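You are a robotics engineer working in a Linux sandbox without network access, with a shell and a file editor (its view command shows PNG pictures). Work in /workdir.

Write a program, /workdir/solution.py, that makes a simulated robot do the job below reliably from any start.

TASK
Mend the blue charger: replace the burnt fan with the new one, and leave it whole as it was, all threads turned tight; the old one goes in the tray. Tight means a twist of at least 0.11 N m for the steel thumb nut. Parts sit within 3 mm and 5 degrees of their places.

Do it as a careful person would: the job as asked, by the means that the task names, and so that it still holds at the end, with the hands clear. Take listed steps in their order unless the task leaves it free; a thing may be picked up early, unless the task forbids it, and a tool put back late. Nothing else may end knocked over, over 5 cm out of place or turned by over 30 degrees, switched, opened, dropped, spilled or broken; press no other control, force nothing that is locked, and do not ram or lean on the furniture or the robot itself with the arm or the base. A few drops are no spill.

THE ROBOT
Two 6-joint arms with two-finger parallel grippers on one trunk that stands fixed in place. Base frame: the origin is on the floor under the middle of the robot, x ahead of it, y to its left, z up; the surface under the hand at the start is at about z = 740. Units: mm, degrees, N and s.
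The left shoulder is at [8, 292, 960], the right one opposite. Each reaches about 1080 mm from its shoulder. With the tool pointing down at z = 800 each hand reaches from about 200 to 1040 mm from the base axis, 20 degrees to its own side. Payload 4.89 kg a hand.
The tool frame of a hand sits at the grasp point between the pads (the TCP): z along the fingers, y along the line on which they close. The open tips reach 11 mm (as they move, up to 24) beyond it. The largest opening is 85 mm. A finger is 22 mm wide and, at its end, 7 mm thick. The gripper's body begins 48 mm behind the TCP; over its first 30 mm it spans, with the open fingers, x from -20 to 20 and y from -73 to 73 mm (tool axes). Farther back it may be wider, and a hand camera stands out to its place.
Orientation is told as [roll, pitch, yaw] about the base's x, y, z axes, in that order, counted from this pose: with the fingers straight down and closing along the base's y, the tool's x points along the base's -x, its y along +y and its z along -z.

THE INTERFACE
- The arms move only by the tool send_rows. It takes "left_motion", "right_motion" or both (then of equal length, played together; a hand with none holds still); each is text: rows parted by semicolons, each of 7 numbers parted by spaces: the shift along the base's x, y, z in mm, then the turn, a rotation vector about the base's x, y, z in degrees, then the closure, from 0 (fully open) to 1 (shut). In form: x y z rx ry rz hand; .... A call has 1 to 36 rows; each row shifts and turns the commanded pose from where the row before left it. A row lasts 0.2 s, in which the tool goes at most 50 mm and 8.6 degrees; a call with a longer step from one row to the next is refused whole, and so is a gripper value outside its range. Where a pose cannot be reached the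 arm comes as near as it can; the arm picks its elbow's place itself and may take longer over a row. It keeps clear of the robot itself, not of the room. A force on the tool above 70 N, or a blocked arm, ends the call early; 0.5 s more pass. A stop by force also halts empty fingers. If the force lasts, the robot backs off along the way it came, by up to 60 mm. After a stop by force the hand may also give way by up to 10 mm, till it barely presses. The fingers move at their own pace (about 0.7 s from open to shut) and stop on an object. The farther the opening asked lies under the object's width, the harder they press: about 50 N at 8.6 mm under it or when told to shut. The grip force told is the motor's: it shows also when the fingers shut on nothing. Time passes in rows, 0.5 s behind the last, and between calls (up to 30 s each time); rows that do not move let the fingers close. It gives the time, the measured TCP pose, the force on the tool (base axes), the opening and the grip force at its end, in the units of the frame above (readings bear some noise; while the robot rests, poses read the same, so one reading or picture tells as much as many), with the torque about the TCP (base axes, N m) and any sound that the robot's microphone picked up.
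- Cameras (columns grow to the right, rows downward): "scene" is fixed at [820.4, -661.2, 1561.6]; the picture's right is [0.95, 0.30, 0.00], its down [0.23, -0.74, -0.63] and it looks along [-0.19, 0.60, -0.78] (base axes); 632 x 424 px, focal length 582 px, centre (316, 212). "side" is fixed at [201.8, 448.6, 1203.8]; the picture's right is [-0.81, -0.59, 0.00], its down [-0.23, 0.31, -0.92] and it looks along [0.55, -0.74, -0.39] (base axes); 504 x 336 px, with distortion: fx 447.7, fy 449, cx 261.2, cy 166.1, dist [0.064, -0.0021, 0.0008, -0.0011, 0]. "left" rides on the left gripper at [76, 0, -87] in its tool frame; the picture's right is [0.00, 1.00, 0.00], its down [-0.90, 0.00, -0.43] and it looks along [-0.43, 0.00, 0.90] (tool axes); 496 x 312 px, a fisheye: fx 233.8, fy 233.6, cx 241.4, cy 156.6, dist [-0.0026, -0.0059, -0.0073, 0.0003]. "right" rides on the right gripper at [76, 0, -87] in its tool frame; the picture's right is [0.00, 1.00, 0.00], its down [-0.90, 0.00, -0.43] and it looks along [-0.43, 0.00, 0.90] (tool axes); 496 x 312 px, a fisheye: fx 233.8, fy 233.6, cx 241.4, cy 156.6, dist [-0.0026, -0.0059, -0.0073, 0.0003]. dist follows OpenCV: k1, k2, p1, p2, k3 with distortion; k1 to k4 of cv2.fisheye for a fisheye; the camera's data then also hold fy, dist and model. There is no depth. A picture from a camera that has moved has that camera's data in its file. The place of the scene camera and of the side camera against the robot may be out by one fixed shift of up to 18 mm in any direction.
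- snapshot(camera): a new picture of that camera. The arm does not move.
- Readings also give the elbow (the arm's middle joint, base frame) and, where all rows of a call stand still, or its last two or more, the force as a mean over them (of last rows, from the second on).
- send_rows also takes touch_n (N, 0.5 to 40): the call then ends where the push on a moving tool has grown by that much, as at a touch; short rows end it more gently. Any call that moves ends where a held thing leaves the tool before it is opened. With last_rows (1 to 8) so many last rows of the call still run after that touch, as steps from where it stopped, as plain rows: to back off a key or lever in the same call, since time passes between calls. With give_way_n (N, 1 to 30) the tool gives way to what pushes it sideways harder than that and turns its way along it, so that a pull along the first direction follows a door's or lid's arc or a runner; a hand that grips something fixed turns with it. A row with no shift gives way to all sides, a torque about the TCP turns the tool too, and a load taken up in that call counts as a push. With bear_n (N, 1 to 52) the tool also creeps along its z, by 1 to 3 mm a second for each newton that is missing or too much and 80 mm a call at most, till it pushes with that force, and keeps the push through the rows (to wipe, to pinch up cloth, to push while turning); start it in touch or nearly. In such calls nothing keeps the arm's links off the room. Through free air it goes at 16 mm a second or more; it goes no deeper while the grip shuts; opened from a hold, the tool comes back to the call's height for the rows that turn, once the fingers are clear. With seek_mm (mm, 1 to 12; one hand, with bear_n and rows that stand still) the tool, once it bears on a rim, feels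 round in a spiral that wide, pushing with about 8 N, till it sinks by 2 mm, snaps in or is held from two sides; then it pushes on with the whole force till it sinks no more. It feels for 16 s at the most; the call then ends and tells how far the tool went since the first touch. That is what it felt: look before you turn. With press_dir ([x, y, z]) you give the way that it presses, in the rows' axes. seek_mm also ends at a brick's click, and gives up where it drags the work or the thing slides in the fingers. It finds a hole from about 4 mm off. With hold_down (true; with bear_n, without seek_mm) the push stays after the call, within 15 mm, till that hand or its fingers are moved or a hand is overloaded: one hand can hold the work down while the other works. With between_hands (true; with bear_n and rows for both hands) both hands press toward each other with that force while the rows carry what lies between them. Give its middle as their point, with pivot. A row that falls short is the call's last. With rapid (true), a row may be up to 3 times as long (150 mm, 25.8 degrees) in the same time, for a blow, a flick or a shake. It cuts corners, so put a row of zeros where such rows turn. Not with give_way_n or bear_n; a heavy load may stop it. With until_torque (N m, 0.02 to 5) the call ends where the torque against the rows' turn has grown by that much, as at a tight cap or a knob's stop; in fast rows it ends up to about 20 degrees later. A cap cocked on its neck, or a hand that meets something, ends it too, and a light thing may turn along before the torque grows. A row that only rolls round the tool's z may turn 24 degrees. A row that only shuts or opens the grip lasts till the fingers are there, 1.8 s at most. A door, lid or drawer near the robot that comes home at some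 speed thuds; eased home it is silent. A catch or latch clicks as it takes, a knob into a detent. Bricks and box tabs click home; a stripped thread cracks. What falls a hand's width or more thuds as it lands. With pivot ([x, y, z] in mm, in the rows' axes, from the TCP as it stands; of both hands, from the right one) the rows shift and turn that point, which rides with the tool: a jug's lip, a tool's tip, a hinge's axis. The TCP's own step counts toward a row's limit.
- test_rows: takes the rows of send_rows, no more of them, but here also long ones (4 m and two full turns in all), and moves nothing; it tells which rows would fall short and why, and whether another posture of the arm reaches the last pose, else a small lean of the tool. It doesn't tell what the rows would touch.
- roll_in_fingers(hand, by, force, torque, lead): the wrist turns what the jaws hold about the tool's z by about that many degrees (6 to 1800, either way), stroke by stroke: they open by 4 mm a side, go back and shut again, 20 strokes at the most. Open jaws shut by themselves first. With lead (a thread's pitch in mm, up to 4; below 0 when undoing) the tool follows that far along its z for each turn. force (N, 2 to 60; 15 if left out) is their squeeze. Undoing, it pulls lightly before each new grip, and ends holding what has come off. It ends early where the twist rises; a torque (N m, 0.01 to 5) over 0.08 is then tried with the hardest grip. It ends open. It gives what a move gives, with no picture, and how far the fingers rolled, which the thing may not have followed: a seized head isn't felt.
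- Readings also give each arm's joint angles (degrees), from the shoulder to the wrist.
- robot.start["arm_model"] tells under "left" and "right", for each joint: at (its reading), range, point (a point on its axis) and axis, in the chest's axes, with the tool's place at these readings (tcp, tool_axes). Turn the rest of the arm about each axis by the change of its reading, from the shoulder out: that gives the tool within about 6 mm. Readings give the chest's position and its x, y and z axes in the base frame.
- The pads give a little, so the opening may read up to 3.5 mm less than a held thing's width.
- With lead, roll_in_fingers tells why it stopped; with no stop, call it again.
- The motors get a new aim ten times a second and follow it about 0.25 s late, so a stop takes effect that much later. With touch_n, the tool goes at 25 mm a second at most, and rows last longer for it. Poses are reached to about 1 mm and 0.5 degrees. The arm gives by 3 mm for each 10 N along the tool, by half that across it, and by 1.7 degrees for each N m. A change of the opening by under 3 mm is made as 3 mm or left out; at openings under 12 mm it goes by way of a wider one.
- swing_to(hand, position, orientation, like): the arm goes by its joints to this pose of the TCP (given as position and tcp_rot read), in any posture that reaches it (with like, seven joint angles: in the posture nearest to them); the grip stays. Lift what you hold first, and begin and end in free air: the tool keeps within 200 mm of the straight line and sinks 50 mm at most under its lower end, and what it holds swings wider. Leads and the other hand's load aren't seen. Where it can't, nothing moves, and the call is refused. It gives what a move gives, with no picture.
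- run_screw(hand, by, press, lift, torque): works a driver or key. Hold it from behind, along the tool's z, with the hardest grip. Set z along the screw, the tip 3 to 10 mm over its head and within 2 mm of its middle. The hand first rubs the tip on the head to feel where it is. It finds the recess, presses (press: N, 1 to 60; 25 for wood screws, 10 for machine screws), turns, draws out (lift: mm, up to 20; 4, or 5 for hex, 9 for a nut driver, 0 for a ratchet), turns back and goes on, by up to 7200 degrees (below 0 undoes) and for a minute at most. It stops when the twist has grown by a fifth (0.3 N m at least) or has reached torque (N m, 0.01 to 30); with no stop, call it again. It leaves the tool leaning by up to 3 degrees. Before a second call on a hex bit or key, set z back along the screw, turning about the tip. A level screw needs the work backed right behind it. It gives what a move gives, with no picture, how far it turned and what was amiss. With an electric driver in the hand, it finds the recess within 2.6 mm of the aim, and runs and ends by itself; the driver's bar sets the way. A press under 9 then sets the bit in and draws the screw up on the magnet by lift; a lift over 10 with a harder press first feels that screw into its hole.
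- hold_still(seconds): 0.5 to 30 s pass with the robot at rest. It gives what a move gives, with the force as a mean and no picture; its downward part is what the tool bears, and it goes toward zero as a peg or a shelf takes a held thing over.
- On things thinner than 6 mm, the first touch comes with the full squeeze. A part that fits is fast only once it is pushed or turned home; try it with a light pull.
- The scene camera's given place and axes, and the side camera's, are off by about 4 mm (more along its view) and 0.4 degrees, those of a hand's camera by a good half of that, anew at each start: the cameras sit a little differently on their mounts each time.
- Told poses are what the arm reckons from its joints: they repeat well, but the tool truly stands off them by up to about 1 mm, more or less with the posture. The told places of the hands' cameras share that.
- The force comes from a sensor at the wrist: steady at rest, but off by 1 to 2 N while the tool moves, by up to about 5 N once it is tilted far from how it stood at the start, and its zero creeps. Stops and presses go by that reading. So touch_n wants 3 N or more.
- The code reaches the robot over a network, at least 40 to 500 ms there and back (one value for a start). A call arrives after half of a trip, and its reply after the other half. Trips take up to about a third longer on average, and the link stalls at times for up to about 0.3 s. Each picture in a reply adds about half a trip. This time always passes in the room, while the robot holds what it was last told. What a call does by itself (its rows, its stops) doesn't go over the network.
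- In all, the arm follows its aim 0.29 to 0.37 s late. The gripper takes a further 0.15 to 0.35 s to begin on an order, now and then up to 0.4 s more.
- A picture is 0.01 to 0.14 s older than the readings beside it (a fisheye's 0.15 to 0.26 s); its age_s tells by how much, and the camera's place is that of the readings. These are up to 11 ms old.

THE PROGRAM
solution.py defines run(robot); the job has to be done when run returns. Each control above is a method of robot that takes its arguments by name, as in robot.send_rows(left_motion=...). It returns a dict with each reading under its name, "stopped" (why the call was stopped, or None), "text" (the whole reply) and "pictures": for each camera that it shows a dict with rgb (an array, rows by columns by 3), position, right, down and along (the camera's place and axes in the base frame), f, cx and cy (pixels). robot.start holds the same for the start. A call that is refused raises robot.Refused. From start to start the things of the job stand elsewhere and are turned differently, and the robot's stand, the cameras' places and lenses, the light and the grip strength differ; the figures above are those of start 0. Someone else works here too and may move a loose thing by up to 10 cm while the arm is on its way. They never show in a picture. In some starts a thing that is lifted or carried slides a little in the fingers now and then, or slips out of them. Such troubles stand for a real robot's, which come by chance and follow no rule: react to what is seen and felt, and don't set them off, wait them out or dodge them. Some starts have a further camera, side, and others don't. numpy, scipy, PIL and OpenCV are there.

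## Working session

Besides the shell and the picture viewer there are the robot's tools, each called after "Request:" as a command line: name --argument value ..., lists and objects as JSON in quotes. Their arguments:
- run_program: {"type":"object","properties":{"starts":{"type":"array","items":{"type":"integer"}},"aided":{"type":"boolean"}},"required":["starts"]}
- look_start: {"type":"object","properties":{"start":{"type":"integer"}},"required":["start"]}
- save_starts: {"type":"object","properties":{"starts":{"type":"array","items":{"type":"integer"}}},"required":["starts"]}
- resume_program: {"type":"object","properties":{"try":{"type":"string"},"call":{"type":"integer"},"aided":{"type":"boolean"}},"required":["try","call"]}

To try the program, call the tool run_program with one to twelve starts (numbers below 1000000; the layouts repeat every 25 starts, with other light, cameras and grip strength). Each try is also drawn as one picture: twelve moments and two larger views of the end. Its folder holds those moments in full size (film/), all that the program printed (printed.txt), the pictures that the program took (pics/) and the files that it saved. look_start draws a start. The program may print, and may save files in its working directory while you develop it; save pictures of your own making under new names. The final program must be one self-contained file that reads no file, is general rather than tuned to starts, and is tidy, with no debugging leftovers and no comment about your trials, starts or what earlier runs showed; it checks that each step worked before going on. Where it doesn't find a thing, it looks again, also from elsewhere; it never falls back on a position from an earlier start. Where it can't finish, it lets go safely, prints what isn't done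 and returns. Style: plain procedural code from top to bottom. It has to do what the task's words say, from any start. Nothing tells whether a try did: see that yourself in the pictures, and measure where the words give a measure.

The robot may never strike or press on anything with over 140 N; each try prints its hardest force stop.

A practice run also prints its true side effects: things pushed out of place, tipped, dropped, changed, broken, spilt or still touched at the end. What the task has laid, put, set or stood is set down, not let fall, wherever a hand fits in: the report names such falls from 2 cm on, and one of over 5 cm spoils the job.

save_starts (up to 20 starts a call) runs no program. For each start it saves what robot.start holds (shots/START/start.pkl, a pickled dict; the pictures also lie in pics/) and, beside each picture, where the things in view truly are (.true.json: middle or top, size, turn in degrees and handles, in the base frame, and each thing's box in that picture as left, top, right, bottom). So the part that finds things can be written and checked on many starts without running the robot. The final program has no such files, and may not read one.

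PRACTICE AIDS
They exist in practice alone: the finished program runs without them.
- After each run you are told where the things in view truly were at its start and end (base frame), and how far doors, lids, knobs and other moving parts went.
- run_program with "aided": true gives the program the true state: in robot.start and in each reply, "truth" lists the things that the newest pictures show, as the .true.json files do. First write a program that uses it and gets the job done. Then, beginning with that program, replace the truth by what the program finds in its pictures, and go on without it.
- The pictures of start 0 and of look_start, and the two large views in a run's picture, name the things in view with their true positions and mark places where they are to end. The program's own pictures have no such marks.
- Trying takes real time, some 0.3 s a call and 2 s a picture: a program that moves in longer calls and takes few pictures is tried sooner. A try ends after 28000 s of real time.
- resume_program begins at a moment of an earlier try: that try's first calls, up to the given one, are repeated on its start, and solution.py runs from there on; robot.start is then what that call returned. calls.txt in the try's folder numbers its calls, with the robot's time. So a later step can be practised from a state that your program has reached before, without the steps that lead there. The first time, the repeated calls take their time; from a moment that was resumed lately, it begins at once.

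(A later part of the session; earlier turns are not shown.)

```bash
cd /workdir/dev; time python3 t53.py; python3 t55.py
```

```text
411 21 guard  t 90 bore 0.59 0.57(6.0) 0.58(3.2) 0.71(0.5) yaw 87 1.4s
411 37 deck   t 90 bore 0.63 0.52(2.9) 0.55(2.9) 0.86(0.7) yaw 88 1.1s
412 21 guard  t 90 bore 0.53 0.54(8.5) 0.55(2.9) 0.72(1.6) yaw -89 1.1s
412 37 deck   t180 bore 1.00 0.80(1.1) 0.98(1.1) 0.85(1.1) yaw  1.2s
412 53 white  t 90 bore 0.33 0.24(5.3) 0.27(0.5) 0.47(1.8) yaw -4 1.2s
412 69 guard  t 90 bore 0.54 0.58(9.0) 0.53(1.8) 0.71(1.8) yaw 97 1.3s
412 85 deck   t 90 bore 0.57 0.52(3.0) 0.52(4.1) 0.67(5.1) yaw -128 1.2s
412 101 tray   t 90 bore 0.41 0.58(2.5) 0.58(1.6) 0.84(1.6) yaw -125 1.2s
413 21 guard  t  0 bore 1.00 0.97(1.1) 0.76(0.5) 0.67(4.3) yaw  0.8s
413 37 deck   t  0 bore 1.00 0.99(0.0) 0.82(1.0) 0.75(1.4) yaw  0.8s
413 53 white  t180 bore 1.00 0.49(1.1) 0.65(0.5) 0.52(1.1) yaw  0.9s
413 69 guard  t180 bore 1.00 0.83(1.1) 0.95(0.5) 0.79(1.1) yaw  0.9s
413 85 deck   t180 bore 1.00 0.77(0.7) 0.87(1.6) 0.74(0.7) yaw  1.2s
413 101 tray   t180 bore 1.00 0.71(0.5) 0.98(1.1) 0.87(1.1) yaw  1.3s
414 21 guard  t 90 bore 0.58 0.63(9.9) 0.62(1.8) 0.74(1.5) yaw -142 1.2s
414 37 deck   t180 bore 1.00 0.74(1.5) 0.98(1.5) 0.86(0.5) yaw  1.2s
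414 53 white  t180 bore 1.00 0.46(1.1) 0.66(1.1) 0.52(1.1) yaw  1.3s
414 69 guard  t180 bore 1.00 0.85(1.8) 0.95(0.5) 0.83(1.5) yaw  1.3s
414 85 deck   t180 bore 1.00 0.77(1.5) 0.88(1.8) 0.75(1.5) yaw  1.3s
414 101 tray   t180 bore 1.00 0.72(0.5) 0.98(1.5) 0.88(1.1) yaw  1.3s
414 117 white  t180 bore 1.00 0.49(1.0) 0.68(1.0) 0.54(1.0) yaw  1.3s
414 133 deck   t180 bore 1.00 0.73(1.4) 0.99(1.4) 0.87(1.4) yaw  1.2s
414 149 guard  t180 bore 1.00 0.79(0.0) 0.92(0.0) 0.80(1.0) yaw  1.3s
404 22 mat    t  0 bore 1.00 0.84(1.1) 0.79(1.1) 0.59(1.1) yaw  1.2s
404 42 mat    t180 bore 1.00 0.57(1.0) 0.82(1.0) 0.65(1.0) yaw  1.2s
404 59 mat    t 90 bore 0.43 0.35(1.0) 0.43(1.4) 0.63(1.0) yaw -10 1.3s
404 76 mat    t  0 bore 1.00 0.85(2.1) 0.76(1.6) 0.57(1.6) yaw  1.1s
404 125 mat    t180 bore 0.97 0.62(0.5) 0.81(1.1) 0.68(1.5) yaw  0.9s
404 164 mat    t  0 bore 1.00 0.83(0.0) 0.77(0.0) 0.57(1.0) yaw  1.3s
409 62 mat    t  0 bore 1.00 0.83(1.0) 0.75(2.0) 0.56(1.4) yaw  1.1s
409 80 mat    t  0 bore 1.00 0.83(0.5) 0.76(0.5) 0.58(1.1) yaw  1.4s
319 51 mat    t 90 bore 0.47 0.36(0.0) 0.42(1.0) 0.67(2.0) yaw -24 1.4s
406 54 deck   t  0 bore 1.00 0.88(0.7) 0.73(0.7) 0.76(2.5) yaw  1.0s
319 68 none   t -1 bore 0.08 0.23(4.1) 0.23(4.5) 0.40(4.1) yaw  1.4s
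319 84 none   t -1 bore 0.09 0.18(5.7) 0.21(4.5) 0.39(6.7) yaw  1.3s
319 100 none   t -1 bore 0.10 0.18(7.8) 0.22(7.8) 0.37(7.8) yaw  1.4s
411 37 none   t -1 bore 0.30 0.48(4.0) 0.52(2.2) 0.88(3.2) yaw  0.8s
412 37 none   t -1 bore 0.34 0.48(6.3) 0.54(1.0) 0.79(3.6) yaw  0.9s
414 37 none   t -1 bore 0.37 0.51(6.7) 0.55(1.0) 0.88(3.2) yaw  0.8s
412 21 none   t -1 bore 0.33 0.49(6.7) 0.52(6.3) 0.68(6.1) yaw  1.4s
413 37 none   t -1 bore 0.63 0.69(6.1) 0.68(6.1) 0.76(1.4) yaw  1.3s
414 37 none   t -1 bore 0.42 0.60(8.5) 0.57(8.5) 0.77(7.2) yaw  1.1s
414 21 none   t -1 bore 0.24 0.49(6.7) 0.48(3.2) 0.68(6.7) yaw  1.3s
413 21 none   t -1 bore 0.27 0.46(4.1) 0.45(3.2) 0.64(5.0) yaw  1.4s
413 37 none   t -1 bore 0.21 0.27(3.2) 0.34(6.4) 0.60(5.8) yaw  1.1s
39 401 71 ['new fan']  [ 630. -189.  822.] tilt   0 0.98 0.94 [-1.04  0.33 -0.08] [-0.14  1.53  0.08]
39 401 71 ['new fan']  [ 630. -187.  833.] tilt  24 0.61 0.57 [-0.74  0.31 -0.05] [-1.05  1.3   0.01]
39 401 71 ['new fan']  [ 627. -186.  808.] tilt  38 0.56 0.59 [-1.13  0.33 -0.08] [-0.93  0.72 -0.06]
39 401 71 ['new fan']  [ 629. -193.  815.] tilt  19 0.51 0.48 [-1.2   0.33 -0.08] [-0.2   1.36  0.03]
39 406 46 ['new fan']  [902. -77. 767.] tilt   1 0.96 0.92 [-1.31  0.27 -0.06] [-0.42  1.39  0.07]
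39 406 46 ['guard']    [724. -79. 842.] tilt  20 0.70 0.70 [-0.21  0.35 -0.07] [-0.35  0.35 -0.07]
39 406 46 ['guard']    [732. -83. 839.] tilt   6 0.65 0.53 [-0.41  0.36 -0.07] [-0.43  0.34 -0.07]
39 406 46 []           [731. -90. 858.] tilt  47 0.65 0.43 [-0.38  0.34 -0.07] [-0.5   0.33 -0.07]
39 406 46 ['guard']    [726. -85. 833.] tilt  43 0.63 0.60 [-0.33  0.34 -0.07] [-0.47  0.34 -0.07]
39 406 46 []           [700. -66. 802.] tilt  39 0.62 0.38 [-0.43  0.34 -0.07] [-0.48  0.33 -0.07]
39 406 46 ['guard']    [732. -72. 822.] tilt  58 0.61 0.49 [-0.59  0.33 -0.07] [-0.53  0.33 -0.07]
39 406 46 []           [738. -73. 846.] tilt  84 0.61 0.39 [-0.52  0.34 -0.07] [-0.55  0.31 -0.07]
39 406 46 ['guard']    [724. -79. 850.] tilt  15 0.61 0.62 [-0.23  0.35 -0.07] [-0.37  0.35 -0.07]
39 406 46 ['guard']    [724. -76. 863.] tilt  65 0.60 0.50 [-0.5   0.34 -0.07] [-0.54  0.34 -0.07]
39 406 46 ['guard']    [735. -79. 862.] tilt  43 0.59 0.37 [-0.4   0.32 -0.06] [-0.49  0.33 -0.07]
39 406 46 []           [ 755. -105.  859.] tilt  29 0.58 0.36 [-0.4   0.32 -0.07] [-0.33  0.22 -0.05]
39 406 46 ['guard']    [725. -89. 816.] tilt  15 0.58 0.42 [-0.55  0.34 -0.07] [-0.48  0.34 -0.07]
39 406 46 ['guard']    [716. -71. 824.] tilt  42 0.58 0.54 [-0.32  0.34 -0.07] [-0.43  0.34 -0.07]
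39 406 46 []           [737. -51. 824.] tilt  43 0.58 0.49 [-0.38  0.35 -0.07] [-0.54  0.34 -0.07]
39 406 46 []           [741. -88. 833.] tilt  16 0.57 0.51 [-0.42  0.33 -0.07] [-0.52  0.33 -0.07]
39 406 46 []           [ 737. -107.  858.] tilt  60 0.56 0.46 [-0.46  0.33 -0.07] [-0.68  0.31 -0.06]
39 406 46 []           [735. -71. 827.] tilt  84 0.55 0.43 [-0.31  0.34 -0.07] [-0.48  0.33 -0.07]
39 406 46 []           [739. -93. 840.] tilt  64 0.54 0.45 [-0.46  0.33 -0.07] [-0.39  0.34 -0.07]
39 406 46 []           [740. -55. 864.] tilt  60 0.54 0.46 [-0.33  0.34 -0.07] [-0.58  0.32 -0.06]
39 406 46 []           [726. -93. 810.] tilt  64 0.54 0.38 [-0.58  0.33 -0.07] [-0.55  0.32 -0.06]
39 406 46 ['guard']    [726. -81. 830.] tilt  53 0.53 0.47 [-0.38  0.35 -0.07] [-0.42  0.35 -0.07]
39 406 46 []           [732. -64. 861.] tilt  58 0.52 0.51 [-0.34  0.34 -0.07] [-0.51  0.35 -0.07]
39 406 46 []           [744. -94. 848.] tilt  80 0.52 0.49 [-0.43  0.33 -0.07] [-0.51  0.33 -0.07]
39 406 46 []           [719. -66. 847.] tilt  23 0.51 0.31 [-0.4   0.33 -0.07] [-0.45  0.33 -0.07]
39 406 46 ['guard']    [733. -82. 829.] tilt  39 0.51 0.46 [-0.47  0.34 -0.07] [-0.49  0.34 -0.07]
39 406 46 []           [720. -92. 812.] tilt  79 0.51 0.50 [-0.45  0.33 -0.07] [-0.39  0.34 -0.07]
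39 406 46 []           [732. -50. 837.] tilt  34 0.50 0.42 [-0.29  0.34 -0.07] [-0.43  0.37 -0.07]
39 404 14 ['new fan']  [ 743. -357.  766.] tilt   0 0.97 0.94 [-1.14  0.33 -0.07] [-0.24  1.63  0.17]
39 404 14 ['new fan']  [ 741. -355.  757.] tilt  24 0.62 0.59 [-1.3   0.3  -0.07] [-0.28  1.37  0.07]
39 404 14 []           [ 872. -154.  824.] tilt  99 0.58 0.54 [-0.48  0.31 -0.06] [-0.8   0.3  -0.06]
39 404 14 ['new fan']  [ 745. -355.  760.] tilt  17 0.54 0.56 [-1.33  0.25 -0.06] [-0.27  1.44  0.1 ]
39 404 14 []           [ 865. -190.  870.] tilt  61 0.51 0.47 [-0.59  0.31 -0.06] [-0.58  0.39 -0.07]
39 404 34 ['new fan']  [ 743. -356.  766.] tilt   0 0.98 0.95 [-0.77  0.35 -0.07] [-0.23  1.38  0.08]
39 409 54 ['tray', 'old fan'] [611.  40. 771.] tilt   2 0.95 0.94 [-0.54 -0.21 -0.03] [-1.2   0.06 -0.06]
39 409 54 []           [825.  -9. 809.] tilt  65 0.55 0.50 [-0.79  0.3  -0.05] [-0.8   0.28 -0.05]
39 409 54 []           [785.  -2. 825.] tilt  88 0.54 0.51 [-0.44  0.32 -0.06] [-1.5   1.02 -0.13]
39 409 54 []           [757. -32. 867.] tilt  34 0.53 0.35 [-0.38  0.26 -0.04] [-0.84  0.89 -0.1 ]
39 409 54 ['guard']    [822. -30. 809.] tilt  71 0.50 0.42 [-1.19  0.31 -0.06] [-0.82  0.26 -0.05]
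38 318 40 ['filter', 'guard'] [ 670. -241.  761.] tilt   0 0.90 0.86 [-0.2   0.37 -0.08] [-0.33  0.36 -0.07]
38 318 40 ['new fan']  [ 780. -192.  823.] tilt   1 0.85 0.62 [-1.22  0.33 -0.07] [-0.4   1.61  0.12]
38 318 40 ['filter', 'guard'] [ 671. -239.  752.] tilt  21 0.72 0.64 [-0.34  0.36 -0.07] [-0.49  0.36 -0.07]
38 318 40 []           [ 682. -258.  787.] tilt  82 0.60 0.59 [-0.16  0.35 -0.07] [-0.35  0.35 -0.08]
38 318 40 []           [ 661. -226.  783.] tilt  72 0.59 0.46 [-0.29  0.37 -0.07] [-0.65  0.36 -0.07]
38 318 40 []           [ 688. -241.  795.] tilt  55 0.52 0.18 [-0.35  0.3  -0.06] [-0.26  0.04 -0.02]
38 318 50 ['guard']    [ 671. -369.  750.] tilt   4 0.91 0.76 [-0.21  0.38 -0.08] [-0.39  0.36 -0.08]
38 318 50 ['filter']   [ 670. -240.  752.] tilt   1 0.84 0.78 [ 0.26  0.27 -0.06] [ 0.08  0.25 -0.05]
38 318 50 ['guard']    [ 672. -371.  761.] tilt  25 0.75 0.51 [-0.22  0.37 -0.07] [-0.46  0.34 -0.07]
38 318 50 ['guard']    [ 664. -370.  767.] tilt  40 0.68 0.57 [-0.27  0.37 -0.07] [-0.59  0.34 -0.07]
38 318 50 []           [ 754. -159.  825.] tilt  53 0.55 0.55 [-0.63  0.38 -0.09] [-1.27  0.56 -0.11]
38 318 50 []           [ 678. -380.  775.] tilt  73 0.55 0.43 [-0.19  0.31 -0.07] [-0.28  0.28 -0.06]
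38 318 50 []           [ 760. -171.  807.] tilt  31 0.53 0.38 [-0.81  0.5  -0.09] [-1.82  0.49 -0.12]
38 318 50 ['new fan']  [ 771. -185.  784.] tilt  37 0.52 0.30 [-1.31  0.77 -0.12] [-1.85  0.69 -0.13]
40 411 13 ['new fan']  [ 909. -229.  767.] tilt   1 0.98 0.93 [-1.14  0.3  -0.07] [-0.21  1.58  0.13]
40 411 13 ['guard']    [850. -62. 847.] tilt  15 0.72 0.64 [-0.17  0.36 -0.07] [-0.21  0.3  -0.06]
40 411 13 ['guard']    [850. -63. 842.] tilt   7 0.70 0.66 [-0.19  0.35 -0.07] [-0.32  0.3  -0.06]
40 411 13 []           [860. -58. 844.] tilt  82 0.58 0.44 [-0.39  0.32 -0.07] [-0.55  0.31 -0.07]
40 411 13 ['guard']    [849. -63. 817.] tilt  45 0.56 0.48 [-0.47  0.33 -0.07] [-0.67  0.32 -0.06]
40 411 13 ['guard']    [855. -60. 855.] tilt  68 0.53 0.49 [-0.35  0.3  -0.06] [-0.44  0.34 -0.07]
40 411 13 []           [837. -44. 840.] tilt  61 0.50 0.51 [-0.16  0.38 -0.08] [-0.31  0.31 -0.06]
40 412 77 ['guard']    [ 822. -129.  842.] tilt  22 0.62 0.60 [-0.26  0.37 -0.07] [-0.39  0.36 -0.07]
40 413 29 ['new fan']  [ 772. -271.  768.] tilt   0 0.98 0.96 [-1.03  0.31 -0.07] [-0.11  1.59  0.12]
40 413 29 ['guard']    [681. -78. 842.] tilt  20 0.82 0.70 [-0.07  0.37 -0.08] [-0.19  0.36 -0.08]
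40 413 29 ['new fan']  [ 770. -271.  759.] tilt  22 0.62 0.59 [-1.1   0.27 -0.06] [-0.12  1.56  0.11]
40 413 29 ['guard']    [680. -79. 835.] tilt  95 0.62 0.38 [-0.37  0.36 -0.08] [-0.34  0.35 -0.08]
40 413 29 []           [ 718. -131.  861.] tilt  62 0.52 0.33 [-0.3   0.4  -0.08] [-0.69  0.56 -0.11]
40 413 29 []           [ 688. -124.  847.] tilt  99 0.51 0.27 [-0.28  0.81 -0.15] [-0.21  0.61 -0.13]
40 414 45 ['new fan']  [ 662. -333.  768.] tilt   1 0.88 0.91 [-0.67  0.32 -0.08] [-0.01  1.2   0.01]
37 214 73 ['old fan']  [ 681. -178.  823.] tilt   3 0.76 0.79 [-0.62 -0.13 -0.04] [-1.14  0.1  -0.07]
37 214 73 ['filter']   [576.  38. 752.] tilt   1 0.75 0.71 [ 0.29  0.28 -0.05] [ 0.12  0.26 -0.05]
37 214 73 ['old fan']  [ 686. -180.  807.] tilt  41 0.63 0.54 [-0.94 -0.17 -0.05] [-1.34 -0.26 -0.04]
37 214 73 []           [ 692. -168.  846.] tilt  53 0.57 0.44 [-1.14 -0.18 -0.04] [-0.73 -0.17 -0.05]
37 214 73 []           [ 675. -159.  849.] tilt  19 0.57 0.42 [-0.43  0.28 -0.07] [-1.29 -0.21 -0.06]
37 214 73 ['old fan']  [ 686. -184.  848.] tilt  64 0.55 0.50 [-0.88 -0.03 -0.04] [-1.11  0.3  -0.12]
37 214 73 []           [ 693. -134.  838.] tilt  71 0.52 0.39 [-0.54  0.18 -0.06] [-1.02  0.19 -0.06]
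37 214 73 []           [ 697. -130.  828.] tilt  94 0.51 0.31 [-0.37  0.27 -0.06] [-0.59  1.05 -0.13]
37 214 62 ['new fan']  [ 663. -333.  766.] tilt   2 0.94 0.82 [-1.1   0.31 -0.07] [-0.16  1.53  0.09]
37 214 62 ['guard']    [ 550. -298.  751.] tilt   0 0.89 0.82 [-0.08  0.38 -0.08] [-0.26  0.36 -0.07]
37 214 62 ['filter']   [ 680. -178.  833.] tilt   2 0.70 0.67 [ 0.13  0.27 -0.05] [-0.01  0.23 -0.05]
37 214 62 ['guard']    [ 551. -298.  745.] tilt  14 0.66 0.59 [-0.27  0.37 -0.08] [-0.37  0.36 -0.07]
37 214 62 ['guard']    [ 551. -305.  768.] tilt  43 0.61 0.49 [-0.14  0.33 -0.07] [-0.5   0.34 -0.07]
37 214 62 ['guard']    [ 556. -299.  766.] tilt  40 0.61 0.52 [-0.05  0.34 -0.07] [-0.39  0.35 -0.07]
37 214 62 ['guard']    [ 550. -302.  772.] tilt  35 0.53 0.40 [-0.19  0.29 -0.06] [-0.47  0.35 -0.07]
37 214 12 ['new fan']  [ 663. -333.  767.] tilt   1 0.94 0.81 [-0.99  0.34 -0.08] [-0.05  1.47  0.07]
37 214 12 []           [596. -65. 752.] tilt   1 0.90 0.68 [-0.1   0.39 -0.08] [-0.28  0.3  -0.07]
37 214 12 ['charger', 'guard'] [ 680. -178.  833.] tilt   0 0.78 0.72 [ 0.22  0.29 -0.06] [ 0.08  0.26 -0.05]
37 214 12 []           [ 689. -128.  815.] tilt  32 0.54 0.46 [ 0.02  0.27 -0.06] [-0.15  0.52 -0.1 ]
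real	0m57.326s
user	0m54.541s
sys	0m4.966s
```

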